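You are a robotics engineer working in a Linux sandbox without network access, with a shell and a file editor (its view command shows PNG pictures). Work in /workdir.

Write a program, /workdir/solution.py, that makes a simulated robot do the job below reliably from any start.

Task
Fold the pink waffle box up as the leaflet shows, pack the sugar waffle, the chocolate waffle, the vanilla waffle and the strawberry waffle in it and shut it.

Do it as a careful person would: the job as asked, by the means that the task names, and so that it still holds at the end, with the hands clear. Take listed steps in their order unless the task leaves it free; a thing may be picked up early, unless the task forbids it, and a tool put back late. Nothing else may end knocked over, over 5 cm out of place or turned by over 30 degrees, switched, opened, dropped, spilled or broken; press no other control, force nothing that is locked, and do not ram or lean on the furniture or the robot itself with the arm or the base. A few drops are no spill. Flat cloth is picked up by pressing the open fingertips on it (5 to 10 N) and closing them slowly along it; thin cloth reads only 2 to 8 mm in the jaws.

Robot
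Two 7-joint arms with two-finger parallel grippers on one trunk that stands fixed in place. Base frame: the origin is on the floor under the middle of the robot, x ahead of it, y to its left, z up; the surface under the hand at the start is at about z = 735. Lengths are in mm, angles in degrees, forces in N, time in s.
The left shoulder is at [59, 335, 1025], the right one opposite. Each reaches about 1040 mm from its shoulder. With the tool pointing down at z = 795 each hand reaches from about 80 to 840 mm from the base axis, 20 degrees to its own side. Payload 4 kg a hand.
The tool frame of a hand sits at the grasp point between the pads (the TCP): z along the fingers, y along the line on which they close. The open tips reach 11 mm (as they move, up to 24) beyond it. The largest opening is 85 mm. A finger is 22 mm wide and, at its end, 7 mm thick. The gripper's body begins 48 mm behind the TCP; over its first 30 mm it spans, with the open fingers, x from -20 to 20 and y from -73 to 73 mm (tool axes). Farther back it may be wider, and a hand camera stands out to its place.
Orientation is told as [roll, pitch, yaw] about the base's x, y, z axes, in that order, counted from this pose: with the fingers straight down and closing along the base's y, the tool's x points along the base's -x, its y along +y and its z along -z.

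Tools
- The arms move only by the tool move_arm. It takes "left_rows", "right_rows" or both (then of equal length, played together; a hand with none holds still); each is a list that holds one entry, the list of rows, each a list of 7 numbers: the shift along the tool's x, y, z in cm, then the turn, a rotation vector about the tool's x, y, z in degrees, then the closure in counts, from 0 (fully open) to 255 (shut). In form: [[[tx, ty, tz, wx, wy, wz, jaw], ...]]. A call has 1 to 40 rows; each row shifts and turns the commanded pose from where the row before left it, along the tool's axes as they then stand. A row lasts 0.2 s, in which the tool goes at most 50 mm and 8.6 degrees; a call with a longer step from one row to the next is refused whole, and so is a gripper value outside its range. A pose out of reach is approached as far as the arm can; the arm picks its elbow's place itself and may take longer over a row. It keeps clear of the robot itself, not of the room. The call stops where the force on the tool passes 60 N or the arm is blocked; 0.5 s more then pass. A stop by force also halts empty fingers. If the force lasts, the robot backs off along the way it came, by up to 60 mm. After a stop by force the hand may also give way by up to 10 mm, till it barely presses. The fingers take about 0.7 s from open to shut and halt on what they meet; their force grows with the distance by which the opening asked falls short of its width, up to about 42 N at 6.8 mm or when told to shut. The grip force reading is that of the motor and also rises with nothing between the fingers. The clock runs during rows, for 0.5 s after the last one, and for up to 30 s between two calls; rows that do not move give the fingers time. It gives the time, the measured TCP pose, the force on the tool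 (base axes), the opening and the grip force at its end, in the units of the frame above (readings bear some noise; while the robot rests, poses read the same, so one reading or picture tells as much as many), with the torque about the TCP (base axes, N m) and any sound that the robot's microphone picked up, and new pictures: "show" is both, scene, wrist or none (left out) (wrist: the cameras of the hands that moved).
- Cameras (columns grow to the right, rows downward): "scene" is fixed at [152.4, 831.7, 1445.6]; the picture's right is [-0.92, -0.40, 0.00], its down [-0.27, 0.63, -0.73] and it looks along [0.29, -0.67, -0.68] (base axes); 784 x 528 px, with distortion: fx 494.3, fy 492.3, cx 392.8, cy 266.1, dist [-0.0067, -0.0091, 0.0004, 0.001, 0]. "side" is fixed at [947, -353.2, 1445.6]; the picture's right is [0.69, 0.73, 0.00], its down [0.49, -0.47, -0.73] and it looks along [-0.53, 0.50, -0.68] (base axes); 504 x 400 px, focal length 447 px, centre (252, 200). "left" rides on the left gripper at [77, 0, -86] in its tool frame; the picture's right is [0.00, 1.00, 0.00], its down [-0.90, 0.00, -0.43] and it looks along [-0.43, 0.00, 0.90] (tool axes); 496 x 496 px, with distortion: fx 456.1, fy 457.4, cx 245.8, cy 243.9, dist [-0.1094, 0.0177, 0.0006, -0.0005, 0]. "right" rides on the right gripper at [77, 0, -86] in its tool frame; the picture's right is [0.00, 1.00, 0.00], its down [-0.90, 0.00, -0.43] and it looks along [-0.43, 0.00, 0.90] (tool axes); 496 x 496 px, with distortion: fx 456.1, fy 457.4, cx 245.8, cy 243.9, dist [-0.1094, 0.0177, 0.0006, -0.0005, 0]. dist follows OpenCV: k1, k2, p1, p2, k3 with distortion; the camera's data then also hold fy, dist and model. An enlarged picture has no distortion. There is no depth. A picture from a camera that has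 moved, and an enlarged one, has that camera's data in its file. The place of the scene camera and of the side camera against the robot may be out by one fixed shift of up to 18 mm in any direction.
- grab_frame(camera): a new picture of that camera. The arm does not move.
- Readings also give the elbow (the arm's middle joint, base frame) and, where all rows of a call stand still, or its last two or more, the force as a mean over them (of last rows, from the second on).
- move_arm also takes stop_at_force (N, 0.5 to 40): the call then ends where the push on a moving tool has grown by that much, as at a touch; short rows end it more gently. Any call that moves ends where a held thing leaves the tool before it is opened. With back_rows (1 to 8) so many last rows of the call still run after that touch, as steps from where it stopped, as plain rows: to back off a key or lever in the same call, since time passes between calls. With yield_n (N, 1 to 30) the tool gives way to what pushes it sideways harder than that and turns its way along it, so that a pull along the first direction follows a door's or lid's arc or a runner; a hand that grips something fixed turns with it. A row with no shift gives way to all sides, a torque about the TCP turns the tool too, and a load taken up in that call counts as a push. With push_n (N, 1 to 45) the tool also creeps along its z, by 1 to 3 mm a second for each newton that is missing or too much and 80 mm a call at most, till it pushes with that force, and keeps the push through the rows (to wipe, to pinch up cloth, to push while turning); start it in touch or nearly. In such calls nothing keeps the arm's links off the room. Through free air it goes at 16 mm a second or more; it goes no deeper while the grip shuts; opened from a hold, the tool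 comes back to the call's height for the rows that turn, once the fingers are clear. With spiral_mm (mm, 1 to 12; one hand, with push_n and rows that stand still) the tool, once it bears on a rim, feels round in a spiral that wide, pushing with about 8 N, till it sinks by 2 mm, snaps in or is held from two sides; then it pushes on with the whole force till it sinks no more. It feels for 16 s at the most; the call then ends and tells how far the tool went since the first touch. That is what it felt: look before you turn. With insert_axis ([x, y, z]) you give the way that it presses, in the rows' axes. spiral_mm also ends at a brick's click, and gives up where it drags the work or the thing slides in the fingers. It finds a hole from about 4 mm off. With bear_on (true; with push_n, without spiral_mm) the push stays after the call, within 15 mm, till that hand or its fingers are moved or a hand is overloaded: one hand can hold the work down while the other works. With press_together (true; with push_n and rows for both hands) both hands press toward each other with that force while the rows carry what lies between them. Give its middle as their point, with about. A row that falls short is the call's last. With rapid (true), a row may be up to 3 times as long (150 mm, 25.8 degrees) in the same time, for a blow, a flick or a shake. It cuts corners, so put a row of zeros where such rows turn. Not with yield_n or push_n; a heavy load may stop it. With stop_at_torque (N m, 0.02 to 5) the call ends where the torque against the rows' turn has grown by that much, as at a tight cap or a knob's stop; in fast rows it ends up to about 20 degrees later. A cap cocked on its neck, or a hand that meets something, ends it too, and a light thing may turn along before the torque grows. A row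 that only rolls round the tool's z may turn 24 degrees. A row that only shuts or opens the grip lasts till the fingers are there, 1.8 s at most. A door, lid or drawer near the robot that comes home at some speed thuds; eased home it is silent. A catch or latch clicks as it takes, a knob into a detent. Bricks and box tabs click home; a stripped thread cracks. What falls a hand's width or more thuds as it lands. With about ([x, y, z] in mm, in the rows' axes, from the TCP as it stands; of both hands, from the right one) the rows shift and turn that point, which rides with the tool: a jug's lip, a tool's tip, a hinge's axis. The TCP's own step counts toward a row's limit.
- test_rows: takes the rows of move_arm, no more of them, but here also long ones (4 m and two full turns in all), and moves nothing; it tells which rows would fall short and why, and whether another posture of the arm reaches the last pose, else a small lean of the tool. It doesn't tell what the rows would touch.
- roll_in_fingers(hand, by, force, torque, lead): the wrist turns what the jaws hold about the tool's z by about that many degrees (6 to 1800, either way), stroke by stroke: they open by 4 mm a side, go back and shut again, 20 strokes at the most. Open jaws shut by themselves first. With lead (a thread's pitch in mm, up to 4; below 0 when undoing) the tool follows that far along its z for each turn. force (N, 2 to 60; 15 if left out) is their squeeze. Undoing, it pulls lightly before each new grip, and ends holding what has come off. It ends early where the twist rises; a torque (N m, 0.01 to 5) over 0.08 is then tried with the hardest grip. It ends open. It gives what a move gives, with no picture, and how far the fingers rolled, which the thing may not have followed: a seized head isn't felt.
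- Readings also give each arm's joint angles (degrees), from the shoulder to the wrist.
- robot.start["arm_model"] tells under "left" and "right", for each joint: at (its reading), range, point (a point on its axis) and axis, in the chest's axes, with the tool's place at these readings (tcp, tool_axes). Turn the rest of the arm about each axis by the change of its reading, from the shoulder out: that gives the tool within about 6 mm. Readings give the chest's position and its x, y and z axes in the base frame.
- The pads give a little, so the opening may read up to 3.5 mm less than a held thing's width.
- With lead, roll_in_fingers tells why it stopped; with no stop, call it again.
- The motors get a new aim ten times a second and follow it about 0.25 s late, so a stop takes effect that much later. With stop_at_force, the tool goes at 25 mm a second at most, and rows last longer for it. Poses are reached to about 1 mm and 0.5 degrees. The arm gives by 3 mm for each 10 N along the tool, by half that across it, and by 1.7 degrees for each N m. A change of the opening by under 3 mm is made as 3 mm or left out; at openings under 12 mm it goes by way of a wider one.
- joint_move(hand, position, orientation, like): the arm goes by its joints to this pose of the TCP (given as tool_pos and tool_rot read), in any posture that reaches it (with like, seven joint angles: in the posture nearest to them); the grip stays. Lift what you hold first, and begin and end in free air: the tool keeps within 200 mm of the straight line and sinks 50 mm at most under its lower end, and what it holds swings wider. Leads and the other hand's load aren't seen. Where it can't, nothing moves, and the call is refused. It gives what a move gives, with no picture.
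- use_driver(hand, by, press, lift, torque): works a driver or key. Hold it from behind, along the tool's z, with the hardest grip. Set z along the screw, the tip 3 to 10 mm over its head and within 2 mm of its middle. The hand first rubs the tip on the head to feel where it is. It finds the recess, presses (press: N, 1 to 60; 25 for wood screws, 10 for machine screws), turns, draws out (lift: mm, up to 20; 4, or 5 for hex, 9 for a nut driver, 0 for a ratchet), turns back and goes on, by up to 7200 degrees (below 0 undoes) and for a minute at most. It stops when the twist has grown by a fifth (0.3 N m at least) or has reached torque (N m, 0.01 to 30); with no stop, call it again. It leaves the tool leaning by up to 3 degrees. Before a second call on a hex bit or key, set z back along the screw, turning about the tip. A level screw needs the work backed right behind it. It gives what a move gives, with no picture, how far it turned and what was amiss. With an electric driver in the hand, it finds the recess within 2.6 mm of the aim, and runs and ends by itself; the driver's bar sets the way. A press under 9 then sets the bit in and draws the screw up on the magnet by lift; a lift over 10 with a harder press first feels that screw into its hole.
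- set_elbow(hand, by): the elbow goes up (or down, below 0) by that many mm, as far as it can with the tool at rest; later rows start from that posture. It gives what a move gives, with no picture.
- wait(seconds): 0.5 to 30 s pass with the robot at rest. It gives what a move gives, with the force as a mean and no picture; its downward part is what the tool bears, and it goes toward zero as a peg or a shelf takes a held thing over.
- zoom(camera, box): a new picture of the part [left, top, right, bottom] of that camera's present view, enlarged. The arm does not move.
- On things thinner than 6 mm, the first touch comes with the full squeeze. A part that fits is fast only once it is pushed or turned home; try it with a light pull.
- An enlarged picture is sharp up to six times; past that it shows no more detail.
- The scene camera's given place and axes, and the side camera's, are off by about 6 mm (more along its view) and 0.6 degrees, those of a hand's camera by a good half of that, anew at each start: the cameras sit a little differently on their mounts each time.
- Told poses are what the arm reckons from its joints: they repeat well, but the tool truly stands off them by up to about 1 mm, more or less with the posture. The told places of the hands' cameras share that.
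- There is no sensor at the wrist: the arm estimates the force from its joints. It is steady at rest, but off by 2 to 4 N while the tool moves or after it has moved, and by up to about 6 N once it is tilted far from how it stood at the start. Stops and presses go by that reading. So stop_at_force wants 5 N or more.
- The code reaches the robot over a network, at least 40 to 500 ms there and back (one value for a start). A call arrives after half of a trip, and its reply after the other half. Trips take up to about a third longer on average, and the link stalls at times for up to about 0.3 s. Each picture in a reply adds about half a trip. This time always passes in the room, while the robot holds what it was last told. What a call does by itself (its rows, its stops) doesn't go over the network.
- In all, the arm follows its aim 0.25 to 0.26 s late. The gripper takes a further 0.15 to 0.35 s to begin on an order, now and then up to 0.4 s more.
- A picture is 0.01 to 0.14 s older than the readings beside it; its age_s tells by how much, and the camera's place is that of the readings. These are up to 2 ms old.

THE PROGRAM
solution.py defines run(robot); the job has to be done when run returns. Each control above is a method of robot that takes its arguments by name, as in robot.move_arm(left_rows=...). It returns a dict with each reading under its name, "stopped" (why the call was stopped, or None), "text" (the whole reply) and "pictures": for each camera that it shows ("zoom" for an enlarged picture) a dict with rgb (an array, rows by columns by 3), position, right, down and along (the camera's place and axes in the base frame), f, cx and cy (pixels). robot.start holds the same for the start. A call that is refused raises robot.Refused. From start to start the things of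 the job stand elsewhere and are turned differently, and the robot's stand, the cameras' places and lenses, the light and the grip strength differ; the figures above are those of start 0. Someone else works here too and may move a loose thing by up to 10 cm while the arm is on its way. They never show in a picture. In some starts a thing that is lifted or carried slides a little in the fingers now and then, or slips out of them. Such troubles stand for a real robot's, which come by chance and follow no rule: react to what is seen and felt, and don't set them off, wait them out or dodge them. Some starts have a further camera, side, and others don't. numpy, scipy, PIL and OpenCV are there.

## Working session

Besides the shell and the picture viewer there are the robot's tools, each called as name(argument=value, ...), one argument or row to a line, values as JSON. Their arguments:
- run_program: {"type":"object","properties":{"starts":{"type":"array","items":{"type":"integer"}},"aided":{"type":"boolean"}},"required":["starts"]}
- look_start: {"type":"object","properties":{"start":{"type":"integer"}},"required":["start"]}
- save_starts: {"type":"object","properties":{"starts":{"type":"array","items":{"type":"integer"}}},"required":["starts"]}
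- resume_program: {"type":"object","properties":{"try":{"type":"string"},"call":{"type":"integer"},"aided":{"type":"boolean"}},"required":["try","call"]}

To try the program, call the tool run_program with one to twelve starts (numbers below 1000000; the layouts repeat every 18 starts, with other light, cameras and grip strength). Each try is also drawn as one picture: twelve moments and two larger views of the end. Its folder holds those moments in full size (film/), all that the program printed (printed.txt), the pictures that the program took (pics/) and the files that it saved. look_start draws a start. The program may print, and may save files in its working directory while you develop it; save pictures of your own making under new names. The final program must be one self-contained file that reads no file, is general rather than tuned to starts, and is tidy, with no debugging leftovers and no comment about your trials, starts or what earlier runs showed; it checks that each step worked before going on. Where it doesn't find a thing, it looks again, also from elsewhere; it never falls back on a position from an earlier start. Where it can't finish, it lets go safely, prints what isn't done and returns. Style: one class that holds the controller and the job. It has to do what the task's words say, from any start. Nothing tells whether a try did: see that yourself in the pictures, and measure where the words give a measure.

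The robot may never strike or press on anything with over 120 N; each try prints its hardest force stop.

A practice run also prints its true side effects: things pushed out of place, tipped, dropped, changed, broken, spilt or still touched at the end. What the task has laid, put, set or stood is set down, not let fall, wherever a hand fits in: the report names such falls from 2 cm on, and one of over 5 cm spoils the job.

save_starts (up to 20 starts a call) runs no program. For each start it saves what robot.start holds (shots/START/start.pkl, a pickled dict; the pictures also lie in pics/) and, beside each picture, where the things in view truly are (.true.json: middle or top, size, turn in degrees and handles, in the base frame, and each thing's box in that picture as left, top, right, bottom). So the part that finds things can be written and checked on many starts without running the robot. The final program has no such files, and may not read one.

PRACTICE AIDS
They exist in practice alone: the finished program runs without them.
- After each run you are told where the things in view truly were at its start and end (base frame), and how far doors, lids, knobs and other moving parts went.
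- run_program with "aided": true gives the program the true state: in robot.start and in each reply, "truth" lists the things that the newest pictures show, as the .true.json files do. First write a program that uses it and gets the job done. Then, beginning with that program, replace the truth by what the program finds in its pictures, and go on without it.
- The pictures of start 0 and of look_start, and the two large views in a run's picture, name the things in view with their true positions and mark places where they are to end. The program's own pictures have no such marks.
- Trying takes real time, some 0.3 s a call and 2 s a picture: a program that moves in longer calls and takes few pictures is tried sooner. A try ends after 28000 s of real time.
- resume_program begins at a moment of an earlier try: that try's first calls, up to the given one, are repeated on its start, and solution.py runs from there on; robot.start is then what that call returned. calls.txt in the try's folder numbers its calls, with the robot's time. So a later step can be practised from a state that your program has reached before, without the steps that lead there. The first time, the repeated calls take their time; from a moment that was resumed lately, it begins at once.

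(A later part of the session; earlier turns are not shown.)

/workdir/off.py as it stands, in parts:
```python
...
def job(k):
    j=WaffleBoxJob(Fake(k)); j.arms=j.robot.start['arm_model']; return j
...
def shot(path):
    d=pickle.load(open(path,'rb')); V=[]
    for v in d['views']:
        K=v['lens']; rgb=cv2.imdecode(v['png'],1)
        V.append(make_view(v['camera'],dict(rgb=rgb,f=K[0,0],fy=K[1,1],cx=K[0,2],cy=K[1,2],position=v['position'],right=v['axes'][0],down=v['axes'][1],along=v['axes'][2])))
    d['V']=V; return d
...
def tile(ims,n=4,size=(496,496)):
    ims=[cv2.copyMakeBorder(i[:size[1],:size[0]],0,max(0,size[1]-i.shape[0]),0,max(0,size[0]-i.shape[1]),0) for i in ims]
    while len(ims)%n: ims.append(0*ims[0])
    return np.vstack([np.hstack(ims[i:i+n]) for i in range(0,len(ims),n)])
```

```bash
cd /workdir; cut -c1-300 runs/031_start3/log.txt; for k in 9 14 4 17 6; do echo == $k; grep -E "^(==|PRINT|DRAG|STEP|MOUNTS)|STOP|HEARD|>" runs/031_start$k/log.txt | awk '/STEP packing/{exit} 1' | cut -c1-200 | grep -vE "ok=True box.*wood \[[0-9 ]*\]  cpu" ; done
```

```text
#1 3s r tip [-172.  -357.8  350.3] lag [107.3 -60.5 -67.9] att [-18   0   0] F [ 0.6 -1.   0.7] w85.3 g0.1 q [ 30  15 -22  81   6  85 118] gap254 
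#2 20s l tip [  0.4  90.4 309.5] lag [ 55.4 -82.6 -33.3] att [7 0 0] F [ 0.  -0.6 -1.1] w85.3 g0.1 q [-53  19 -50  89  14  79 166] gap471 
#5 26s l tip [ 40.4 199.  309.8] lag [-0.4  1.  -0.2] att [171   0   0] F [-0.6 -0.1 -0.2] w85.3 g0.1 q [-38  22 -13  78   5  80  25] gap465 
#7 30s l tip [  0.2 119.6 309.3] lag [-0.1  0.4  0.3] att [-104    0    0] F [ 0.2  0.3 -0.7] w85.3 g0.1 q [-20  13   1  90   0  77 -64] gap438 
#9 36s l tip [  0.4 225.1 240.8] lag [-0.4  0.5 -0.3] att [90  0 25] F [-0.5 -1.7 -0.2] w85.3 g0.1 q [-66  35 -30  80  -5  82 121] gap490 
#10 39s r tip [   1.2 -114.6  224.9] lag [-1.2  0.6  1.6] att [-91   0 -35] F [ 1.3 -0.6  0.6] w85.3 g0.0 q [ 33  45 -17  66 -21  52  66] gap450 
#15 44s r tip [ 24.  -83.5 250.4] lag [16.  26.2 19.5] att [-142    0  -15] F [ 1.2 -2.4  0.4] w85.3 g0.1 q [ 50  67   6   2 -17 100  -6] gap385 
     > right hand out of reach, approached as far as the arm can: row 9 (row 9: joint 4 at its end (1 is at the shoulder); short by 4.0 mm and 3.0 degrees)
PRINT TROUBLE the right hand did not get to its place
== 9
MOUNTS {'scene': [1.15, 9.03, 11.17, 0.6, -0.13, 0.51], 'right': [-4.82, 0.8, -0.84, 0.25, 0.11, -0.19], 'left': [0.33, 0.83, 1.78, -0.24, -0.25, -0.31], 'side': [-0.7, 4.38, 10.0, 0.08, 0.15, 0.01]}
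STEP far wall box [388.  275.8  -5.3] margin [61.7]
== #41 far wall ok=True box [388.7 277.1  -5.2] err [-1.3 -0.6  0. ] len 3930 wood [0 0 0 0] fwa=82/82.0 cpu0.7
DRAG [388.7 277.1  -5.2] -> [456. 204.   0.]
STEP near wall box [455.6 204.1  -0.1] margin [7.2]
== #71 near wall ok=True box [456.8 204.8  -0.2] err [-1.2 -0.8 -0. ] len 4290 wood [0 0 0 0] nwa=84/82.5 cpu0.8
STEP back ears box [456.8 204.8  -0.2] margin [12.5]
== #93 back ears ok=True box [457.3 205.5  -0.2] err [-1.3 -0.9  0.1] len 4470 wood [0 0 0 0] fbe=85/? nbe=86/? cpu0.9
STEP front ears box [457.3 205.5  -0.2] margin [7.]
== #115 front ears ok=True box [456.7 205.4  -0.3] err [-1.1 -1.  -0. ] len 4380 wood [0 0 0 0] ffe=83/84.3 nfe=88/85.9 cpu0.9
STEP front wall box [456.7 205.4  -0.3] margin [7.]
#131 299s r tip [ -0.6 -66.7  11. ] lag [ 0.3 -1.3 -0.5] att [ 0 -7  0] F [0.1 0.8 1.6] w38.0 g1.1 q [ 37  59 -33  73  43  56 100] gap159 STOP stopped in row 9 (right hand): the held thing left the to
     HEARD click, click
== #144 front wall ok=True box [456.1 205.6  -0.3] err [-1.5  0.  -0. ] len 4450 wood [0 7 3 0] fwa=82/89.0 ffe=83/89.6 fwa=90/89.4 rim=90/84.4 iwa=90/94.7 cpu1.2
STEP far wing box [456.1 205.6  -0.3] margin [5.5]
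#148 338s r tip [-61.3 222.3   9.8] lag [-4.2 -9.4  0. ] att [-90   0 -27] F [1.1 0.3 0.7] w85.3 g0.2 q [ 56  75 -18  36   5  46  29] gap253 STOP stopped in row 3 (right hand): the arm was blocked (ha
== #152 far wing ok=True box [457.4 208.9  -0.6] err [-1.2 -0.5 -0.3] len 2380 wood [1 0 0 1] fwa=82/89.0 cpu0.6
PRINT Trying again: the right hand does not hold the box down.
== #167 far wing ok=True box [457.2 209.4  -0.5] err [-1.4 -0.  -0.2] len 4325 wood [0 6 3 0] fwa=82/89.0 rim=90/84.4 fwi=0/0.0 cpu0.8
STEP far wing box [457.2 209.4  -0.5] margin [1.5]
#171 375s r tip [-62.  220.2   9.8] lag [-3.8 -8.4  0. ] att [-90   0 -27] F [1.6 0.8 1. ] w85.3 g0.4 q [ 56  76 -23  35  11  47  27] gap255 STOP stopped in row 3 (right hand): the arm was blocked (ha
== #175 far wing ok=True box [458.1 211.1  -0.5] err [-1.3 -0.5 -0.3] len 2340 wood [1 0 0 0] fwa=82/89.0 cpu0.6
PRINT Trying again: the right hand does not hold the box down.
== #190 far wing ok=True box [458.  211.8  -0.5] err [-1.4 -0.2 -0.1] len 4480 wood [0 7 3 0] fwa=82/89.0 rim=90/84.4 fwi=0/0.0 cpu0.8
DRAG [458.  211.8  -0.5] -> [444. 154.  -6.]
== #200 far wing ok=True box [441.5 154.1  -6.3] err [-1.5 -0.1 -0.2] len 4385 wood [0 7 3 0] fwa=82/89.6 rim=90/84.4 cpu0.5
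STEP far wing box [441.5 154.1  -6.3] margin [8.]
== #208 far wing ok=True box [442.9 157.5  -6.5] err [-1.4 -0.5 -0.1] len 2505 wood [0 0 0 0] fwa=82/89.6 cpu0.6
== #224 far wing ok=True box [442.6 155.9  -6.1] err [-1.6 -0.1 -0.1] len 4150 wood [0 7 3 1] fwa=82/89.6 rim=90/84.4 fwi=88/89.6 cpu0.8
STEP near wing box [442.6 155.9  -6.1] margin [6.5]
#228 489s r tip [ 27.  222.2   9.8] lag [-6.  -9.3  0. ] att [-90   0 -27] F [ 0.6  0.6 -0.5] w85.3 g0.1 q [ 48  76 -21  36   8  46  31] gap222 STOP stopped in row 3 (right hand): the arm was blocked 
== #232 near wing ok=True box [445.6 159.6  -6.1] err [-1.2 -0.4 -0.1] len 1785 wood [0 0 0 0] fwa=82/89.6 cpu0.5
PRINT Trying again: the right hand does not hold the box down.
== #247 near wing ok=True box [445.1 159.8  -6.1] err [-1.5 -0.2  0. ] len 4210 wood [0 7 3 0] fwa=82/89.6 rim=90/84.4 nwi=2/0.1 cpu0.7
STEP near wing box [445.1 159.8  -6.1] margin [2.3]
#251 526s r tip [ 24.2 223.5   9.8] lag [-4.3 -9.7  0. ] att [-90   0 -27] F [0.4 0.2 1.5] w85.3 g0.3 q [ 48  76 -22  34   8  48  31] gap218 STOP stopped in row 3 (right hand): the arm was blocked (ha
== #255 near wing ok=True box [447.4 162.7  -6.2] err [-1.3 -0.3 -0.1] len 1765 wood [0 0 0 0] fwa=82/89.6 cpu0.6
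PRINT Trying again: the right hand does not hold the box down.
== #270 near wing ok=True box [447.1 162.9  -6.1] err [-1.5 -0.1 -0. ] len 4170 wood [0 6 3 0] fwa=82/89.6 rim=90/84.4 nwi=1/0.1 cpu0.7
DRAG [447.1 162.9  -6.1] -> [492.  90.   0.]
== #280 near wing ok=True box [492.9  89.8   0.1] err [-1.6 -0.  -0. ] len 3595 wood [0 7 3 0] fwa=82/90.0 rim=90/84.4 cpu0.6
STEP near wing box [492.9  89.8   0.1] margin [20.4]
== #288 near wing ok=True box [495.5  92.2   0.1] err [-0.5 -0.4 -0.1] len 1890 wood [0 0 0 0] fwa=82/90.0 cpu0.6
== #303 near wing ok=True box [494.3  91.1  -0. ] err [-1.7 -0.  -0. ] len 3775 wood [0 6 2 0] fwa=82/90.0 rim=90/84.4 nwi=91/90.9 cpu0.8
STEP flap box [494.3  91.1  -0. ] margin [19.1]
== #311 flap ok=True box [496.1  92.5  -0. ] err [-1.2 -0.9 -0.2] len 2545 wood [0 0 1 0] fwa=82/90.0 cpu0.6
== #326 flap ok=True box [495.6  92.8  -0. ] err [-1.3  0.4 -0.2] len 3550 wood [0 5 2 0] fwa=82/90.0 rim=90/84.4 flap=61/58.3 cpu0.8
STEP back wall box [495.6  92.8  -0. ] margin [18.]
== #333 back wall ok=True box [495.7  92.5  -0. ] err [-1.3 -0.3 -0. ] len 2800 wood [0 0 3 1] fwa=82/90.0 rim=90/84.4 cpu0.6
== #345 back wall ok=True box [495.7  92.8  -0. ] err [-1.3  0.4 -0.2] len 2560 wood [0 5 3 0] fwa=82/90.0 rim=90/84.4 bwa=38/38.5 cpu0.8
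== 14
MOUNTS {'scene': [4.17, -0.03, 0.17, -0.01, 0.45, 0.51], 'right': [-1.32, -1.16, 0.86, -0.08, -0.26, -0.04], 'left': [-1.3, 1.91, 1.07, 0.2, -0.27, -0.37], 'side': [5.97, 12.93, 16.16, 0.53, 0.13, 0.2
STEP far wall box [423.5 199.8 -25.6] margin [9.5]
== #40 far wall ok=True box [423.2 200.6 -25.3] err [-0.5 -0.8 -0.1] len 3675 wood [0 0 0 0] fwa=82/81.8 cpu0.8
DRAG [423.2 200.6 -25.3] -> [472. 220.   3.]
STEP near wall box [471.5 221.1   3.2] margin [17.8]
== #70 near wall ok=True box [472.9 221.2   2.9] err [-0.5 -0.4 -0. ] len 3670 wood [0 0 0 0] nwa=83/82.0 cpu0.8
STEP back ears box [472.9 221.2   2.9] margin [18.4]
== #92 back ears ok=True box [473.2 221.3   2.9] err [-0.6 -1.1 -0. ] len 3785 wood [0 0 0 0] fbe=85/? nbe=87/? cpu1.0
STEP front ears box [473.2 221.3   2.9] margin [35.7]
== #114 front ears ok=True box [473.1 221.    3. ] err [-0.3 -0.6 -0. ] len 3865 wood [0 0 0 0] ffe=88/84.5 nfe=88/85.6 cpu0.9
STEP front wall box [473.1 221.    3. ] margin [21.2]
     HEARD click, click
== #143 front wall ok=True box [472.6 221.9   2.9] err [-0.6  0.3 -0. ] len 4180 wood [0 6 3 1] fwa=82/89.0 nwa=83/89.0 fwa=90/89.4 rim=90/83.8 iwa=90/95.3 cpu1.1
DRAG [472.6 221.9   2.9] -> [476. 106.   0.]
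== #153 far wing ok=True box [474.5 105.8  -0. ] err [-0.5 -0.  -0. ] len 3995 wood [0 6 3 1] fwa=82/89.5 nwa=83/88.9 rim=90/83.8 iwa=90/95.3 cpu0.6
STEP far wing box [474.5 105.8  -0. ] margin [9.2]
== #161 far wing ok=True box [475.1 107.7  -0.3] err [-0.9  0.5 -0.3] len 2325 wood [3 0 0 1] fwa=82/89.5 nwa=83/88.9 cpu0.5
== #175 far wing ok=True box [475.7 106.7   0.3] err [-0.3  0.1  0.1] len 3955 wood [0 6 3 1] fwa=82/89.5 nwa=83/88.9 rim=90/83.8 iwa=90/95.3 fwi=90/90.9 cpu0.8
STEP near wing box [475.7 106.7   0.3] margin [4.9]
== #183 near wing ok=True box [476.9 108.8   0.4] err [-0.4  0.4  0.1] len 2445 wood [2 0 0 1] fwa=82/89.5 nwa=83/88.9 rim=90/83.8 iwa=90/95.3 cpu0.6
== #197 near wing ok=True box [476.6 107.6   0.2] err [-0.4  0.2  0.1] len 3735 wood [0 6 3 1] fwa=82/89.4 nwa=83/88.9 rim=90/83.8 iwa=90/95.3 nwi=93/92.1 cpu0.7
STEP flap box [476.6 107.6   0.2] margin [31.3]
== #205 flap ok=True box [478.  109.4   0.3] err [-0.4 -0.2  0.1] len 2415 wood [1 0 0 1] fwa=82/89.4 nwa=83/88.9 rim=90/83.8 iwa=90/95.3 cpu0.6
== #219 flap ok=True box [478.1 109.2   0.3] err [-0.5  0.8  0. ] len 3750 wood [0 6 4 1] fwa=82/89.4 nwa=83/88.9 rim=90/83.8 iwa=90/95.3 flap=62/58.2 cpu0.8
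STEP back wall box [478.1 109.2   0.3] margin [33.3]
== #226 back wall ok=True box [478.  109.1   0.3] err [-0.6  0.5  0. ] len 2975 wood [2 0 4 1] fwa=82/89.4 nwa=83/88.9 rim=90/83.8 iwa=90/95.3 cpu0.6
== #238 back wall ok=True box [477.7 109.3   0.5] err [-0.3  0.7  0.1] len 3515 wood [0 6 4 1] fwa=82/89.4 nwa=83/88.9 rim=90/83.8 iwa=90/95.3 bwa=37/37.5 cpu0.7
== 4
MOUNTS {'scene': [8.41, 13.04, 10.84, 0.35, -0.06, -0.01], 'right': [0.82, 0.38, 4.46, 0.08, -0.05, -0.01], 'left': [3.98, -0.98, 3.67, 0.42, 0.01, 0.11], 'side': [1.97, 16.8, -1.68, 0.51, -0.45, 0.06
STEP far wall box [415.1  72.7  -7.1] margin [30.7]
== #40 far wall ok=True box [414.6  72.1  -6.9] err [-0.2 -0.  -0.2] len 4045 wood [0 0 0 0] fwa=83/81.8 cpu0.8
DRAG [414.6  72.1  -6.9] -> [456. 148.  -3.]
STEP near wall box [456.1 149.3  -3.4] margin [30.1]
#64 148s r tip [28.9 -0.1 23.4] lag [ 0.6 -0.5 30.8] att [-90   0 -20] F [-0.4 -1.3  0. ] w85.2 g0.0 q [ 43  53   4  82 -31  35  70] gap173 STOP stopped in row 6 (right hand): the held thing left the 
== #70 near wall ok=True box [457.7 149.4  -3.6] err [-0.3 -0.2 -0.1] len 4365 wood [0 0 0 0] nwa=83/82.7 cpu0.8
STEP back ears box [457.7 149.4  -3.6] margin [19.]
== #92 back ears ok=True box [457.8 149.3  -3.6] err [-0.2 -0.3 -0.1] len 4495 wood [0 0 0 0] fbe=88/? nbe=89/? cpu1.0
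STEP front ears box [457.8 149.3  -3.6] margin [24.6]
== #114 front ears ok=True box [457.8 149.2  -3.6] err [-0.2 -0.4 -0.1] len 4240 wood [0 0 0 0] ffe=86/85.4 nfe=88/85.0 cpu0.9
STEP front wall box [457.8 149.2  -3.6] margin [35.2]
#131 290s r tip [  1.2 -67.1  27.2] lag [ -1.   -0.8 -16.6] att [ 0 -8  0] F [ 1.6  1.  -0.7] w38.0 g2.4 q [ 50  48   0  86  10  42 120] gap161 STOP stopped in row 7 (right hand): the held thing left 
     HEARD click, click
== #144 front wall ok=True box [455.6 149.9  -3.9] err [-1.2  0.3 -0.2] len 4235 wood [1 6 3 1] fwa=83/89.0 nwa=83/89.0 fwa=91/89.4 rim=90/84.4 iwa=90/94.7 cpu1.1
STEP far wing box [455.6 149.9  -3.9] margin [5.5]
== #152 far wing ok=True box [456.4 153.1  -4. ] err [-1.6  0.4 -0.5] len 2760 wood [1 0 0 2] fwa=83/89.0 nwa=83/89.0 cpu0.6
== #167 far wing ok=True box [456.1 151.2  -3.8] err [-1.7  0.6 -0.2] len 4020 wood [0 4 3 3] fwa=83/89.0 nwa=83/89.0 rim=90/84.4 fwi=90/89.5 cpu0.7
STEP near wing box [456.1 151.2  -3.8] margin [4.1]
#171 377s r tip [ 26.7 223.1   7.9] lag [-5.9 -9.5  1.9] att [-90   0 -27] F [-0.8 -0.8  2.6] w85.2 g0.5 q [ 55  75   9  35 -30  50  48] gap220 STOP stopped in row 3 (right hand): the arm was blocked 
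== #175 near wing ok=True box [456.2 154.8  -4.1] err [-2.7  0.4 -0.7] len 2125 wood [0 0 0 3] fwa=83/89.0 nwa=83/89.0 cpu0.6
PRINT Trying again: the right hand does not hold the box down.
== #190 near wing ok=True box [457.8 154.6  -3.7] err [-1.2  0.2 -0.3] len 3975 wood [0 4 3 3] fwa=83/89.0 nwa=83/89.0 rim=90/84.4 nwi=-0/0.0 cpu0.8
STEP near wing box [457.8 154.6  -3.7] margin [0.4]
== #198 near wing ok=True box [457.6 157.8  -4.2] err [-3.3  0.3 -0.7] len 2130 wood [0 0 0 3] fwa=83/89.0 nwa=83/89.0 cpu0.6
== #213 near wing ok=True box [458.3 155.6  -3.8] err [-1.7  0.2 -0.4] len 4030 wood [0 4 3 2] fwa=83/89.0 nwa=83/89.0 rim=90/84.4 nwi=91/90.6 cpu0.8
STEP flap box [458.3 155.6  -3.8] margin [45.6]
== #221 flap ok=True box [459.8 158.2  -3.9] err [-2.1 -0.2 -0.5] len 2315 wood [1 0 3 3] fwa=83/89.0 nwa=83/89.0 cpu0.6
== #236 flap ok=True box [459.1 156.3  -3.8] err [-1.7  0.5 -0.4] len 3900 wood [0 4 3 2] fwa=83/89.0 nwa=83/89.0 rim=90/84.4 flap=60/58.6 cpu0.7
STEP back wall box [459.1 156.3  -3.8] margin [54.4]
== #243 back wall ok=True box [458.3 156.7  -4. ] err [-2.7  0.7 -0.8] len 2755 wood [1 0 3 1] fwa=83/89.0 nwa=83/89.0 rim=90/84.4 cpu0.6
== #255 back wall ok=True box [458.4 156.2  -3.7] err [-1.6  0.8 -0.3] len 3620 wood [0 4 3 1] fwa=83/89.0 nwa=83/89.0 rim=90/84.4 bwa=39/38.8 cpu0.8
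== 17
MOUNTS {'scene': [1.99, 15.72, 19.77, 0.05, -0.28, -0.19], 'right': [-4.08, -4.66, -0.01, 0.08, -0.34, -0.2], 'left': [2.06, -2.62, 3.17, -0.11, 0.23, -0.4], 'side': [-2.06, 8.48, 10.33, -0.16, 0.22, 
STEP far wall box [366.6 151.7 -16.9] margin [24.9]
== #41 far wall ok=True box [365.9 151.6 -16.8] err [-0.6  0.7 -0. ] len 2865 wood [0 0 0 0] fwa=85/81.5 cpu0.8
DRAG [365.9 151.6 -16.8] -> [460. 132.   9.]
STEP near wall box [459.8 131.5   9.2] margin [35.2]
#65 128s r tip [29.9  0.2 22.8] lag [-0.1 -0.3 31.4] att [-90   0 -20] F [ 0.6 -0.5 -0.7] w85.0 g0.0 q [ 25  57 -25  78   6  37  57] gap171 STOP stopped in row 6 (right hand): the held thing left the 
== #71 near wall ok=True box [462.  131.7   9. ] err [-1.   0.1  0.1] len 3675 wood [0 0 0 0] nwa=83/81.6 cpu0.7
STEP back ears box [462.  131.7   9. ] margin [17.5]
== #93 back ears ok=True box [461.6 131.9   9.4] err [-0.4  0.3 -0. ] len 3930 wood [0 0 0 0] fbe=80/? nbe=85/? cpu0.9
STEP front ears box [461.6 131.9   9.4] margin [26.1]
== #115 front ears ok=True box [461.1 131.9   9.2] err [-0.3  0.1  0. ] len 3830 wood [0 0 0 0] ffe=88/82.5 nfe=88/85.6 cpu0.9
STEP front wall box [461.1 131.9   9.2] margin [24.2]
== #122 front wall ok=True box [460.9 131.9   9.1] err [-0.5  0.1 -0. ] len 2665 wood [0 0 0 0] ffe=88/82.5 cpu0.6
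     HEARD click, click
== #145 front wall ok=True box [460.8 132.2   9.2] err [-0.6  0.4  0. ] len 3715 wood [1 5 2 0] nwa=83/89.0 fwa=90/89.4 rim=90/84.5 iwa=90/94.6 cpu1.2
STEP far wing box [460.8 132.2   9.2] margin [3.8]
== #153 far wing ok=True box [461.1 134.6   9. ] err [-0.9  1.5 -0.2] len 2235 wood [1 0 0 0] nwa=83/89.0 cpu0.6
== #167 far wing ok=True box [461.6 132.9   9.4] err [-0.4  0.5  0. ] len 3495 wood [1 5 2 0] nwa=83/89.0 rim=90/84.5 fwi=88/89.2 cpu0.7
DRAG [461.6 132.9   9.4] -> [476.  18.   0.]
== #177 near wing ok=True box [476.2  17.9   0.2] err [-0.8  0.5  0. ] len 3190 wood [0 6 2 0] nwa=83/89.0 rim=90/84.5 cpu0.6
STEP near wing box [476.2  17.9   0.2] margin [18.3]
== #185 near wing ok=True box [476.7  20.    0.2] err [-1.3  1.4  0. ] len 2030 wood [1 0 0 0] nwa=83/89.0 cpu0.6
== #199 near wing ok=True box [477.2  18.8   0.1] err [-0.8  0.7  0.1] len 3140 wood [1 5 3 0] nwa=83/89.0 rim=90/84.5 nwi=92/91.4 cpu0.8
STEP flap box [477.2  18.8   0.1] margin [19.6]
== #207 flap ok=True box [477.   19.3   0.1] err [-1.6  0.7 -0.2] len 2345 wood [1 0 0 0] nwa=83/89.0 cpu0.6
== #221 flap ok=True box [477.5  18.2   0.2] err [-1.1  0.9 -0.1] len 3105 wood [0 6 3 0] nwa=83/89.0 rim=90/84.5 flap=60/58.6 cpu0.8
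STEP back wall box [477.5  18.2   0.2] margin [19.3]
== #228 back wall ok=True box [477.6  18.3   0.2] err [-1.   0.9 -0.1] len 2735 wood [1 0 3 0] nwa=83/89.0 rim=90/84.5 cpu0.5
== #240 back wall ok=True box [477.1  18.4   0.5] err [-0.9  1.  -0.3] len 2530 wood [0 6 3 0] nwa=83/89.0 rim=90/84.5 bwa=37/38.1 cpu0.8
== 6
MOUNTS {'scene': [11.73, 14.74, 7.75, 0.19, -0.42, -0.1], 'right': [-1.24, 0.34, -3.85, 0.07, -0.1, -0.12], 'left': [2.92, 1.39, -6.42, -0.15, 0.24, -0.1], 'side': [-5.87, 12.37, 7.92, 0.21, -0.04, 0.
STEP far wall box [449.4 193.4 -23. ] margin [19.]
== #40 far wall ok=True box [449.8 194.9 -22.8] err [-0.2 -0.1 -0. ] len 3680 wood [0 0 0 0] fwa=82/81.7 cpu0.8
DRAG [449.8 194.9 -22.8] -> [488. 252.   0.]
STEP near wall box [488.  252.2  -0.2] margin [15.8]
== #71 near wall ok=True box [489.1 253.3  -0.3] err [-0.3 -0.3 -0. ] len 3940 wood [0 0 0 0] nwa=83/81.7 cpu0.8
STEP back ears box [489.1 253.3  -0.3] margin [46.1]
== #93 back ears ok=True box [489.7 254.1  -0.2] err [-0.1 -0.3  0. ] len 3890 wood [0 0 0 0] fbe=88/? nbe=87/? cpu1.0
STEP front ears box [489.7 254.1  -0.2] margin [17.3]
== #115 front ears ok=True box [489.4 253.8  -0.2] err [-0.2 -0.6  0. ] len 3940 wood [0 0 0 0] ffe=87/85.1 nfe=88/85.3 cpu0.9
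STEP front wall box [489.4 253.8  -0.2] margin [20.1]
#132 293s r tip [  1.6 -67.3  31.1] lag [ -1.7  -0.9 -20.3] att [ 0 -8  1] F [-1.1 -3.1  2.1] w40.3 g2.3 q [ 41  65 -34  55  42  66 106] gap158 STOP stopped in row 6 (right hand): the held thing left 
== #145 front wall ok=True box [489.6 253.8  -0.2] err [-0.  -0.4  0.1] len 4630 wood [0 0 0 0] fwa=48/46.9 rim=46/52.9 iwa=57/49.5 cpu1.1
STEP front wall box [489.6 253.8  -0.2] margin [20.]
== #152 front wall ok=True box [489.5 253.8  -0.2] err [-0.3 -0.4  0.1] len 3790 wood [0 0 0 0] iwa=57/49.5 cpu0.5
#165 371s r tip [  0.6 -82.7  80.9] lag [-0.7 -0.3  0.8] att [ 0 -8  0] F [-1.3 -0.5  0.2] w32.0 g0.3 q [ 39  59 -35  57  39  69 108] gap177 STOP stopped in row 5 (right hand): the held thing left the
#168 377s r tip [ -0.2 -80.4  52.4] lag [ 0.2 -2.1 -6.9] att [0 0 0] F [-1.3 -0.3  0.5] w0.0 g17.4 q [ 37  65 -37  49  35  74 115] gap173 STOP stopped in row 6 (right hand): the held thing left the to
== #176 front wall ok=True box [488.8 253.5  -0.2] err [-0.2 -0.1 -0. ] len 4330 wood [0 0 0 0] fwa=41/39.4 rim=51/52.8 iwa=52/49.5 cpu1.2
STEP front wall box [488.8 253.5  -0.2] margin [19.9]
== #207 front wall ok=True box [488.6 253.6  -0.2] err [-0.2 -0.   0.1] len 4680 wood [0 0 0 0] fwa=48/46.4 rim=43/52.9 iwa=60/49.5 cpu1.2
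PRINT TROUBLE the front wall would not fold
```

```bash
cd /workdir; awk '/did not get into the box/{f=1} f' runs/031_start9/log.txt | cut -c1-260 | tail -n +14 | head -70; grep -n "blocked" runs/031_start9/texts.txt | head -3 | cut -c1-600
```

```text
STEP lid box [498.   96.7   1.1] margin [15.4]
#490 935s r tip [ -0.9 -84.9  55.4] lag [0.9 0.5 0.2] att [-90   0 -28] F [-0.2  0.8 -1.3] w84.7 g0.1 q [  1  51 -37  98   4  26  65] gap450 
#491 936s r tip [  0.1 -83.7  52.5] lag [-0.1 -0.7  3.2] att [-90   0 -28] F [-2.  -1.2 12.9] w85.5 g1.7 q [  1  52 -37  98   4  25  65] gap451 
#492 938s r tip [ -0.3 -84.8  52.7] lag [-1. -1.  3.] att [-90   0 -28] F [-0.4 -0.4 10.8] w85.5 g1.5 q [  1  52 -37  98   4  25  65] gap452 
== #496 lid ok=True box [498.2  97.2   1.5] err [-1.7  1.1  0.5] len 1270 wood [2 0 6 1] fwa=82/90.4 rim=90/84.4 cpu0.7
#497 945s l tip [ -0.9 347.7  46.4] lag [0.9 0.3 0.1] att [-180    0   33] F [-0.6  0.2 -0.8] w76.3 g0.0 q [-45  51 -17  92 -18  57  42] gap548 
#498 952s l tip [ -0.7  64.7 120.8] lag [ 0.6  0.3 -0.9] att [-180    0   33] F [-0.4 -0.3  1.7] w76.3 g0.8 q [-19  37 -25 107 -29  40  19] gap273 
#499 953s r tip [ -1.7 -85.1  77.7] lag [ 1.   0.1 10.1] att [-90   0 -28] F [ 1.4 -0.5 -2.7] w84.7 g0.0 q [  1  49 -37  97   3  29  64] gap267 
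#500 955s r tip [   0.2 -146.4   96.4] lag [-0.2 -0.1  0.5] att [-90   0 -28] F [ 0.6  0.9 -2.6] w84.7 g0.1 q [-10  47 -41 100   3  32  70] gap327 
#501 959s l tip [-0.4 55.  58.6] lag [ 0.4  0.2 -0.7] att [-180    0   33] F [1.9 1.3 0.7] w76.8 g0.2 q [-18  45 -26 109 -30  31  23] gap319 
#502 963s r tip [  0.2 -75.5  77.6] lag [-0.3 -0.3  0.3] att [-90   0 -28] F [-0.3 -0.3 -1.2] w85.3 g1.2 q [  1  50 -38  96   4  29  63] gap246 
#503 964s l tip [ 0.1 55.8 57.3] lag [-0.  -0.5 -3.9] att [-180    0   34] F [-1.1  1.2  9. ] w78.3 g4.8 q [-18  46 -27 109 -30  30  24] gap248 
#504 966s r tip [  0.4 -77.8  69.1] lag [-0.4 -0.1  0.4] att [-90   0 -28] F [ 1.2 -0.5 -2. ] w84.7 g0.0 q [  1  50 -38  97   4  28  64] gap248 
#505 967s l tip [-0.1 55.1 54. ] lag [ 0.1  0.2 -5.2] att [-180    0   34] F [-0.6  1.7 12.2] w79.2 g5.7 q [-19  47 -27 109 -30  30  24] gap250 
#506 968s r tip [  0.5 -80.9  58.3] lag [-0.5 -0.5  0.5] att [-90   0 -28] F [ 0.9 -0.8 -3.8] w84.7 g0.2 q [  1  51 -37  97   5  26  64] gap251 
#507 969s l tip [ 0.1 55.4 49.8] lag [-0.1 -0.1 -4.6] att [180   0  34] F [ 0.7  0.7 11.1] w78.9 g5.4 q [-18  47 -27 109 -30  29  25] gap252 
#508 970s r tip [ -0.2 -82.   55.7] lag [ 0.1 -1.4  0.9] att [-90   0 -28] F [ 0.8  0.4 -3.3] w84.7 g0.1 q [  1  52 -37  97   5  26  64] gap252 
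#509 971s l tip [ 0.5 54.8 46.8] lag [-0.5  0.5 -5.1] att [180   0  34] F [ 0.3  0.4 10.6] w78.9 g5.9 q [-18  47 -27 109 -30  29  25] gap252 
#510 972s r tip [  0.3 -82.8  56. ] lag [-0.4 -1.9  0.3] att [-90   0 -28] F [ 2.5  3.  -3. ] w84.7 g0.1 q [  1  52 -37  97   5  26  64] gap252 
#511 974s r tip [  -0.3 -155.2   85.8] lag [0.3 0.5 0.5] att [-90   0 -28] F [ 1.3  2.9 -1. ] w84.7 g0.1 q [-11  48 -42 101   5  31  70] gap327 
#512 976s l tip [ 0.2 55.  41.5] lag [ -0.2  -0.3 -15.5] att [180   0  34] F [-0.4 -0.4  4.8] w77.7 g2.7 q [-18  48 -27 109 -30  28  25] gap328 touch
#514 984s l tip [-0.1 64.6 59.8] lag [0.3 0.3 1.2] att [180   0  33] F [ 0.2 -0.3 -1.4] w76.3 g0.0 q [-19  45 -26 109 -29  32  24] gap334 
#515 988s l tip [ -0.7 223.3 240.5] lag [0.7 2.4 0. ] att [90  0 24] F [-0.5 -1.7 -0.7] w85.3 g0.1 q [-45  30 -45  93  -4  66  94] gap500 
#516 991s r tip [   0.7 -115.3  224.7] lag [-0.7  1.4  1.7] att [-90   0 -35] F [ 1.1  1.  -1.6] w84.7 g0.2 q [-16  39 -52  93  -3  45  68] gap448 
== #520 lid ok=True box [498.   77.5   1.7] err [-1.  -0.1 -0.2] len 2925 wood [7 6 0 1] fwa=82/90.4 rim=90/84.5 bwa=53/? lid=46/47.7 flap=20/67.7 cpu2.0
STEP lid box [498.   77.5   1.7] margin [11.9]
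#521 998s r tip [  0.1 -85.4  54.4] lag [-0.2  1.   1.2] att [-90   0 -28] F [ 0.9  0.8 -2.1] w84.7 g0.2 q [ -3  52 -38  99   6  27  66] gap466 
#522 1000s r tip [  0.8 -84.2  52. ] lag [-0.8 -0.2  3.7] att [-90   0 -28] F [-1.5 -1.3 13.1] w85.5 g1.1 q [ -3  52 -38  99   6  26  66] gap467 
#523 1001s r tip [  0.2 -85.4  52.1] lag [-1.9 -0.5  3.6] att [-90   0 -29] F [ 1.7  1.3 11.5] w85.5 g0.6 q [ -3  52 -39  99   6  26  66] gap467 
== #527 lid ok=True box [498.   77.4   1.8] err [-1.  -0.2 -0.2] len 1965 wood [7 0 0 0] fwa=82/90.4 rim=90/84.5 flap=20/67.7 cpu0.6
#528 1008s l tip [ -1.8 347.3  47.8] lag [ 1.8  0.8 -1.4] att [-180    0   33] F [ 1.6 -0.9  0.4] w76.3 g0.1 q [-44  50 -18  95 -18  54  41] gap546 
#529 1015s l tip [  0.6  65.2 121.3] lag [-0.6  0.5 -0.3] att [-180    0   33] F [1.2 3.4 5.8] w80.0 g1.8 q [-16  37 -26 107 -29  38  16] gap273 
#530 1017s r tip [ -0.3 -84.8  76.5] lag [ 0.2  0.5 11.3] att [-90   0 -28] F [ 1.6  0.7 -1.6] w84.7 g0.1 q [ -3  49 -40  98   6  29  65] gap265 
#531 1019s r tip [   0.  -147.4   97.6] lag [-0.   0.9 -0.7] att [-90   0 -28] F [ 0.7  1.  -2.5] w84.7 g0.1 q [-14  47 -44 101   5  33  70] gap325 
#532 1022s l tip [-0.5 56.  56.4] lag [ 0.6 -0.2  2.2] att [-180    0   32] F [0.3 3.2 3.2] w79.5 g1.0 q [-15  45 -27 109 -30  28  20] gap318 
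#533 1027s r tip [ -0.2 -76.   78.2] lag [ 0.2  0.1 -0.4] att [-90   0 -28] F [ 1.1 -0.  -2.1] w84.7 g0.1 q [ -2  49 -40  98   6  29  64] gap246 
#534 1028s l tip [ 0.9 55.7 56.5] lag [-0.8 -0.3 -3.2] att [-180    0   33] F [-0.1  3.5 10.6] w78.3 g4.5 q [-16  46 -28 109 -30  28  21] gap248 
#535 1030s r tip [  1.  -78.8  71. ] lag [-1.   0.8 -1.5] att [-90   0 -28] F [ 0.5  0.6 -2.7] w84.7 g0.2 q [ -2  50 -39  98   6  29  64] gap248 
#536 1031s l tip [ 0.9 55.2 53.5] lag [-0.9  0.2 -4.8] att [-180    0   34] F [-0.2  3.8 13.6] w79.2 g6.9 q [-16  47 -28 109 -30  28  22] gap249 
#537 1032s r tip [  0.  -81.6  60.1] lag [-0.   0.1 -1.3] att [-90   0 -28] F [-0.2  1.2 -1.7] w84.7 g0.0 q [ -2  51 -39  98   7  27  64] gap251 
#538 1034s l tip [ 1.5 55.2 49.2] lag [-1.5  0.2 -3.9] att [-180    0   34] F [ 1.1  2.3 12.9] w79.2 g6.5 q [-16  47 -28 109 -30  28  22] gap253 
#539 1035s r tip [  0.5 -84.2  57.8] lag [-0.6  0.8 -1.2] att [-90   0 -28] F [-1.1  0.8 -1.6] w84.7 g0.0 q [ -3  52 -39  99   7  27  65] gap254 
#540 1036s l tip [ 1.6 55.4 47.2] lag [-1.5 -0.1 -5.3] att [-180    0   34] F [ 0.4  2.6 15.4] w79.5 g8.1 q [-17  48 -28 109 -30  27  22] gap256 
#541 1037s r tip [  0.7 -85.5  56.6] lag [-0.7  0.7 -0.3] att [-90   0 -28] F [-0.6  1.  -0.9] w84.7 g0.3 q [ -3  52 -39  99   7  27  65] gap256 
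#542 1039s r tip [  -0.  -155.2   86.7] lag [ 0.   0.5 -0.4] att [-90   0 -28] F [ 0.5  0.4 -1.2] w84.7 g0.0 q [-14  48 -43 102   7  32  70] gap328 
#543 1042s l tip [ 1.9 53.7 39.9] lag [ -1.9   0.8 -14.1] att [-180    0   34] F [ 1.2 -0.1  1.9] w76.8 g0.8 q [-17  49 -29 109 -30  26  23] gap329 touch
#545 1050s l tip [ 1.9 63.6 59.5] lag [-0.  -0.1  0.2] att [-180    0   34] F [ 0.2 -1.5 -1. ] w76.0 g0.0 q [-18  46 -28 109 -30  30  22] gap336 
#546 1054s l tip [ -0.  225.6 240.1] lag [-0.  -0.1  0.3] att [90  0 25] F [-0.3 -1.9 -0.2] w84.7 g0.0 q [-45  31 -47  94  -3  65  92] gap505 
#547 1056s r tip [   0.3 -114.8  226.9] lag [-0.3  0.9 -0.6] att [-90   0 -35] F [ 1.1  1.3 -1.9] w84.7 g0.1 q [-19  39 -54  94  -2  46  69] gap450 
== #551 lid ok=True box [497.6  19.9  -6.1] err [-1.4 -0.1 -0.2] len 2335 wood [8 6 0 1] fwa=82/90.3 nwa=84/90.1 rim=90/84.5 bwa=53/? lid=46/47.6 flap=21/58.9 cpu2.0
    waffle tray [ 413.7 -156.7   70.9] true ([414.0, -157.0], -110.0)
#552 1064s r tip [ -16.9 -197.6  182.1] lag [ 0.1  0.7 -0.8] att [-84   4 -35] F [ 1.2  1.3 -1.9] w84.7 g0.0 q [-42  40 -59 109  -2  43  84] gap592 
DRAG [497.6  19.9  -6.1] -> [480.  58.   0.]
#553 1067s l tip [110.1  -0.1  16.2] lag [ 0.1 -0.   0.2] att [90  0  0] F [1.3 0.2 3.8] w44.7 g0.1 q [ 20  62 -24  60  23  62  53] gap288 
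#554 1069s l tip [106.   -0.3  13.9] lag [0.3 0.1 0.1] att [90  0  0] F [2.2 0.7 1.8] w0.0 g17.1 q [ 20  61 -24  61  23  62  52] gap285 
#555 1073s l tip [105.8  -0.2  16.4] lag [0.5 0.2 0.2] att [90  0  0] F [-0.4  0.7  1.7] w45.5 g0.1 q [ 16  57 -22  72  22  55  48] gap322 
#556 1076s l tip [ -0.1 225.2 241.2] lag [ 0.1  0.3 -0.6] att [90  0 25] F [ 1.3 -1.  -0.8] w85.3 g0.1 q [-43  29 -46  96  -6  64  94] gap572 
#557 1078s r tip [   0.2 -114.2  226.4] lag [-0.3  0.3 -0.1] att [-90   0 -35] F [ 1.7  0.5 -2.2] w84.7 g0.0 q [-24  37 -56 100  -4  44  70] gap451 
== #561 lid ok=True box [479.  -78.5 -34. ] err [-2.  -1.4 -0.1] len 1695 wood [3 7 0 6] nwa=84/90.1 rim=90/84.5 flap=21/58.9 cpu0.8
#562 1083s l tip [ -0.1 224.5 240.5] lag [0.1 1.1 0. ] att [90  0 25] F [0.6 0.4 0.5] w85.3 g0.1 q [ -4  55 -44  46  10  92  98] gap307 
#563 1086s r tip [   0.4 -114.7  226.6] lag [-0.4  0.8 -0.3] att [-90   0 -35] F [-0.5  1.5 -1.7] w84.7 g0.0 q [-62  16 -74 129 -26  24  70] gap450 
== #567 lid ok=True box [478.7 -78.  -33.9] err [-2.3 -0.9  0.1] len 2145 wood [ 3 10  0  8] nwa=84/90.1 rim=90/84.5 flap=21/58.9 cpu0.6
    waffle tray [ 375.3 -208.3   57. ] true ([373.0, -212.0], -124.0)
#568 1092s r tip [  93.7 -171.6  181.5] lag [-1.2  0.2 -0.1] att [-56  20 -29] F [ 0.2  1.9 -3.1] w84.7 g0.1 q [-55  43 -60 105   1  52  92] gap516 
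DRAG [478.7 -78.  -33.9] -> [480.  50.   0.]
#569 1095s l tip [111.2  -1.3  19.2] lag [-1.   1.1 -2.7] att [90  0  1] F [1.7 1.8 5.8] w45.2 g0.2 q [ 35  72 -27  37  26  75  72] gap226 
#570 1098s l tip [106.3  -1.3  15.5] lag [-0.2  1.  -1.5] att [90  0  1] F [3.8 1.9 3.7] w0.0 g17.2 q [ 35  71 -27  38  26  75  72] gap228 
#571 1102s l tip [105.6   0.   16.8] lag [ 0.7  0.1 -0.2] att [90  0  0] F [ 1.  -0.8  1.2] w45.5 g0.0 q [ 18  57 -22  71  22  56  48] gap405 
#572 1105s l tip [  0.1 225.3 240.8] lag [-0.1  0.3 -0.3] att [90  0 25] F [ 1.1 -1.1 -0.3] w85.3 g0.1 q [-41  28 -44  97  -7  63  94] gap662 
#573 1108s r tip [   0.2 -116.1  226.9] lag [-0.2  2.2 -0.6] att [-90   0 -35] F [ 1.5  1.1 -1.7] w84.7 g0.0 q [-26  37 -57 100  -3  44  70] gap451 
2124:stopped in row 3 (right hand): the arm was blocked (hand on something outside); the commanded pose is now the measured one
2478:stopped in row 3 (right hand): the arm was blocked (hand on something outside); the commanded pose is now the measured one
3360:stopped in row 3 (right hand): the arm was blocked (hand on something outside); the commanded pose is now the measured one
```

```bash
cd /workdir; sed -n '/^#12[2-9] /,/^== #145/p' runs/031_start6/log.txt | cut -c1-330; echo; sed -n '/^#128 /,/^== #144/p' runs/031_start4/log.txt | cut -c1-200; echo; sed -n '/^#145 /,/^== #152/p' runs/031_start9/log.txt | cut -c1-200; python3 - <<'E'
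from off import *
j=job(14); ims=[]
import glob
for f in sorted(glob.glob('runs/031_start14/shot_*.pkl')):
    n=int(f[-8:-4])
    if n in (240,242,253,270): ims.append(shot(f)['V'][0]['rgb'][...,::-1])
cv2.imwrite('view/a.png',tile(ims,4))
E
```

```text
#123 265s r tip [  -0.5 -207.4    6.1] lag [ 0.5  1.2 -1. ] att [-85   1   0] F [-0.3  0.3 -0.8] w60.5 g0.1 q [ 30  56 -20  77  20  51  39] gap296 
#124 266s r tip [   0.3 -207.3    1.2] lag [-0.3  1.2 -6.1] att [-85   1   0] F [-0.8  0.2  0.2] w60.5 g0.1 q [ 30  56 -20  77  20  51  39] gap295 touch
#125 269s r tip [   0.7 -199.3    0.9] lag [-0.6  5.2 -0.1] att [-86   1   1] F [-1.4 -9.3  4.4] w60.5 g0.4 q [ 32  57 -19  75  20  52  38] gap285 
#126 270s r tip [   0.8 -199.3    0.9] lag [-0.7  3.4  0. ] att [-86   0   1] F [-0.1 -7.5  3.8] w60.8 g0.1 q [ 32  57 -19  75  20  52  38] gap285 
#127 277s r tip [   0.  -102.2   80.7] lag [-0.  -0.3 -1.3] att [-90   0   0] F [ 0.  -1.6  1.9] w60.5 g0.2 q [ 41  59 -19  53  17  71  33] gap190 
#129 283s r tip [   0.1 -211.4   54.5] lag [-0.1 -0.2  0.6] att [-90   0   0] F [-1.5  0.4  0.1] w60.5 g0.0 q [ 31  51 -19  77  18  56  36] gap299 
#130 286s r tip [   0.6 -209.2   55.9] lag [-0.6 -0.8  0.6] att [ 0 -8  0] F [ 0.5 -0.5  0. ] w40.3 g0.0 q [ 24  51 -36  84  43  54 105] gap299 
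#131 290s r tip [  0.9 -69.   54.2] lag [-0.9 -2.4 -1.6] att [ 0 -8  0] F [ 0.7 -1.1  5. ] w41.0 g0.3 q [ 40  63 -35  56  41  67 106] gap162 
#132 293s r tip [  1.6 -67.3  31.1] lag [ -1.7  -0.9 -20.3] att [ 0 -8  1] F [-1.1 -3.1  2.1] w40.3 g2.3 q [ 41  65 -34  55  42  66 106] gap158 STOP stopped in row 6 (right hand): the held thing left the tool; the commanded pose is now the
#133 296s r tip [  0.7 -79.4  12.5] lag [-0.7 -2.7 -2. ] att [ 0 -8 -1] F [1.2 3.2 2.2] w14.8 g16.8 q [ 38  64 -34  61  42  61 104] gap172 
#134 299s r tip [ -0.4 -83.7  81.1] lag [0.4 0.8 0.4] att [ 0 -8  0] F [ 0.   0.  -0.9] w29.9 g0.0 q [ 38  59 -36  58  40  68 107] gap178 
#135 300s r tip [  0.  -82.3  61.2] lag [ 0.  -0.4  0.3] att [0 0 0] F [-0.9 -0.   1.4] w0.0 g18.3 q [ 37  65 -38  48  35  75 114] gap172 
#136 302s r tip [ -0.  -82.3  61.4] lag [ 0.1 -0.4  0.1] att [0 0 0] F [-0.9 -0.2  0.9] w0.0 g18.9 q [ 37  65 -38  49  36  75 114] gap172 
#137 304s r tip [ -0.2 -80.8  51.5] lag [ 0.3 -1.7 -6. ] att [0 0 0] F [-0.6  0.7  7. ] w0.0 g18.2 q [ 37  66 -38  50  36  74 114] gap171 
#138 305s r tip [ -0.2 -82.9  69. ] lag [0.2 0.2 1.5] att [0 0 0] F [ 0.5  0.2 -1.4] w0.0 g18.5 q [ 37  64 -38  48  35  76 114] gap173 
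#139 307s l tip [ 0.  87.9 31.7] lag [-0.  -0.  20.6] att [ 0 10  0] F [ 0.2  1.1 -2.6] w85.3 g0.1 q [-20  48 -30  97  27  53 158] gap172 
#140 311s l tip [  0.  225.5 240.5] lag [0.  0.1 0. ] att [90  0 25] F [-0.4 -0.3 -0.4] w85.3 g0.1 q [-45  34 -20  79 -11  81 121] gap354 
#141 315s r tip [   0.1 -114.4  225.8] lag [-0.1  0.4  0.7] att [-90   0 -35] F [-0.1  0.4 -1. ] w85.3 g0.1 q [ 11  41 -41  83  -2  40  53] gap451 
== #145 front wall ok=True box [489.6 253.8  -0.2] err [-0.  -0.4  0.1] len 4630 wood [0 0 0 0] fwa=48/46.9 rim=46/52.9 iwa=57/49.5 cpu1.1

#128 279s r tip [   0.5 -211.    55.4] lag [-0.5 -0.5 -0.3] att [-90   0   0] F [ 0.  -0.3 -1.5] w60.4 g0.0 q [ 47  39  19 101 -18  43  68] gap301 
#129 283s r tip [   0.9 -209.5   56.6] lag [-0.8 -0.3  0. ] att [ 0 -8  0] F [-2.4  1.7 -0.2] w40.4 g0.1 q [ 38  35   0 107  10  32 130] gap301 
#130 287s r tip [  0.4 -70.1  54. ] lag [-0.4 -1.2 -1.5] att [ 0 -8 -1] F [-0.7  0.2  2.1] w40.4 g0.6 q [ 50  45   0  85   9  44 121] gap166 
#131 290s r tip [  1.2 -67.1  27.2] lag [ -1.   -0.8 -16.6] att [ 0 -8  0] F [ 1.6  1.  -0.7] w38.0 g2.4 q [ 50  48   0  86  10  42 120] gap161 STOP stopped in row 7 (right hand): the held thing left 
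#132 293s r tip [  1.4 -82.5  12.6] lag [-1.3  0.  -2.1] att [ 0 -8  0] F [ 1.6 -0.   3.9] w8.0 g17.0 q [ 49  48   0  88  10  39 120] gap175 
#133 297s r tip [  1.  -82.8  80.3] lag [-1.  -0.3  1.2] att [ 0 -8  0] F [-1.7  0.6  0.7] w30.0 g0.1 q [ 48  42  -2  86  10  48 121] gap177 
#134 298s r tip [  0.7 -82.5  60.6] lag [-0.7 -0.3  0.9] att [0 0 0] F [-1.9 -0.8  2.5] w0.0 g32.3 q [ 42  47  -6  79   6  54 127] gap172 
#135 300s r tip [  0.8 -82.5  60.1] lag [-0.8 -0.3  1.4] att [0 0 0] F [-2.  -0.8  2.1] w0.0 g32.2 q [ 42  47  -6  79   6  54 127] gap173 
#136 302s r tip [  0.2 -81.2  51.2] lag [-0.2 -1.5 -5.7] att [0 0 0] F [-1.6 -2.7 12.3] w0.0 g31.0 q [ 42  48  -5  80   5  53 127] gap171 
     HEARD click, click
#137 303s r tip [  1.1 -82.6  69.8] lag [-1.1 -0.1  0.7] att [0 0 0] F [-0.4  1.5 -2. ] w0.0 g32.7 q [ 42  46  -6  79   5  56 127] gap173 
#138 305s l tip [-0.  88.1 32.9] lag [ 0.2 -0.1 19.3] att [ 0 10  0] F [ 0.1 -2.5 -0.8] w84.8 g0.0 q [ -6  46 -27 101  23  49 151] gap171 
#139 310s l tip [  0.6 226.  239.9] lag [-0.6 -0.5  0.6] att [90  0 25] F [ 0.5 -2.8  1.3] w84.8 g0.1 q [-36  26 -18  92 -16  74 118] gap354 
#140 314s r tip [   1.2 -113.5  226.1] lag [-1.2 -0.5  0.3] att [-90   0 -35] F [-1.2  0.1  0.3] w85.2 g0.0 q [ 21  24  -6 102 -42  43  89] gap450 
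== #144 front wall ok=True box [455.6 149.9  -3.9] err [-1.2  0.3 -0.2] len 4235 wood [1 6 3 1] fwa=83/89.0 nwa=83/89.0 fwa=91/89.4 rim=90/84.4 iwa=90/94.7 cpu1.1

#145 331s l tip [176.1 228.4  74.7] lag [-1.1  0.5  0.9] att [0 0 0] F [0.7 0.9 1. ] w55.1 g0.0 q [-28  54 -36  72  32  64 170] gap443 
#146 334s r tip [-62.  219.6  10.1] lag [-0.  -0.6 -0.5] att [-90   0 -25] F [1.9 1.6 0.3] w85.3 g0.0 q [ 57  76 -18  33   6  49  29] gap252 
#147 336s r tip [-61.  222.2   8.9] lag [-1.  -3.1  0.8] att [-90   0 -26] F [-3.1 -7.6 22.8] w85.5 g0.4 q [ 57  76 -18  33   5  48  29] gap252 
#148 338s r tip [-61.3 222.3   9.8] lag [-4.2 -9.4  0. ] att [-90   0 -27] F [1.1 0.3 0.7] w85.3 g0.2 q [ 56  75 -18  36   5  46  29] gap253 STOP stopped in row 3 (right hand): the arm was blocked (ha
== #152 far wing ok=True box [457.4 208.9  -0.6] err [-1.2 -0.5 -0.3] len 2380 wood [1 0 0 1] fwa=82/89.0 cpu0.6
```

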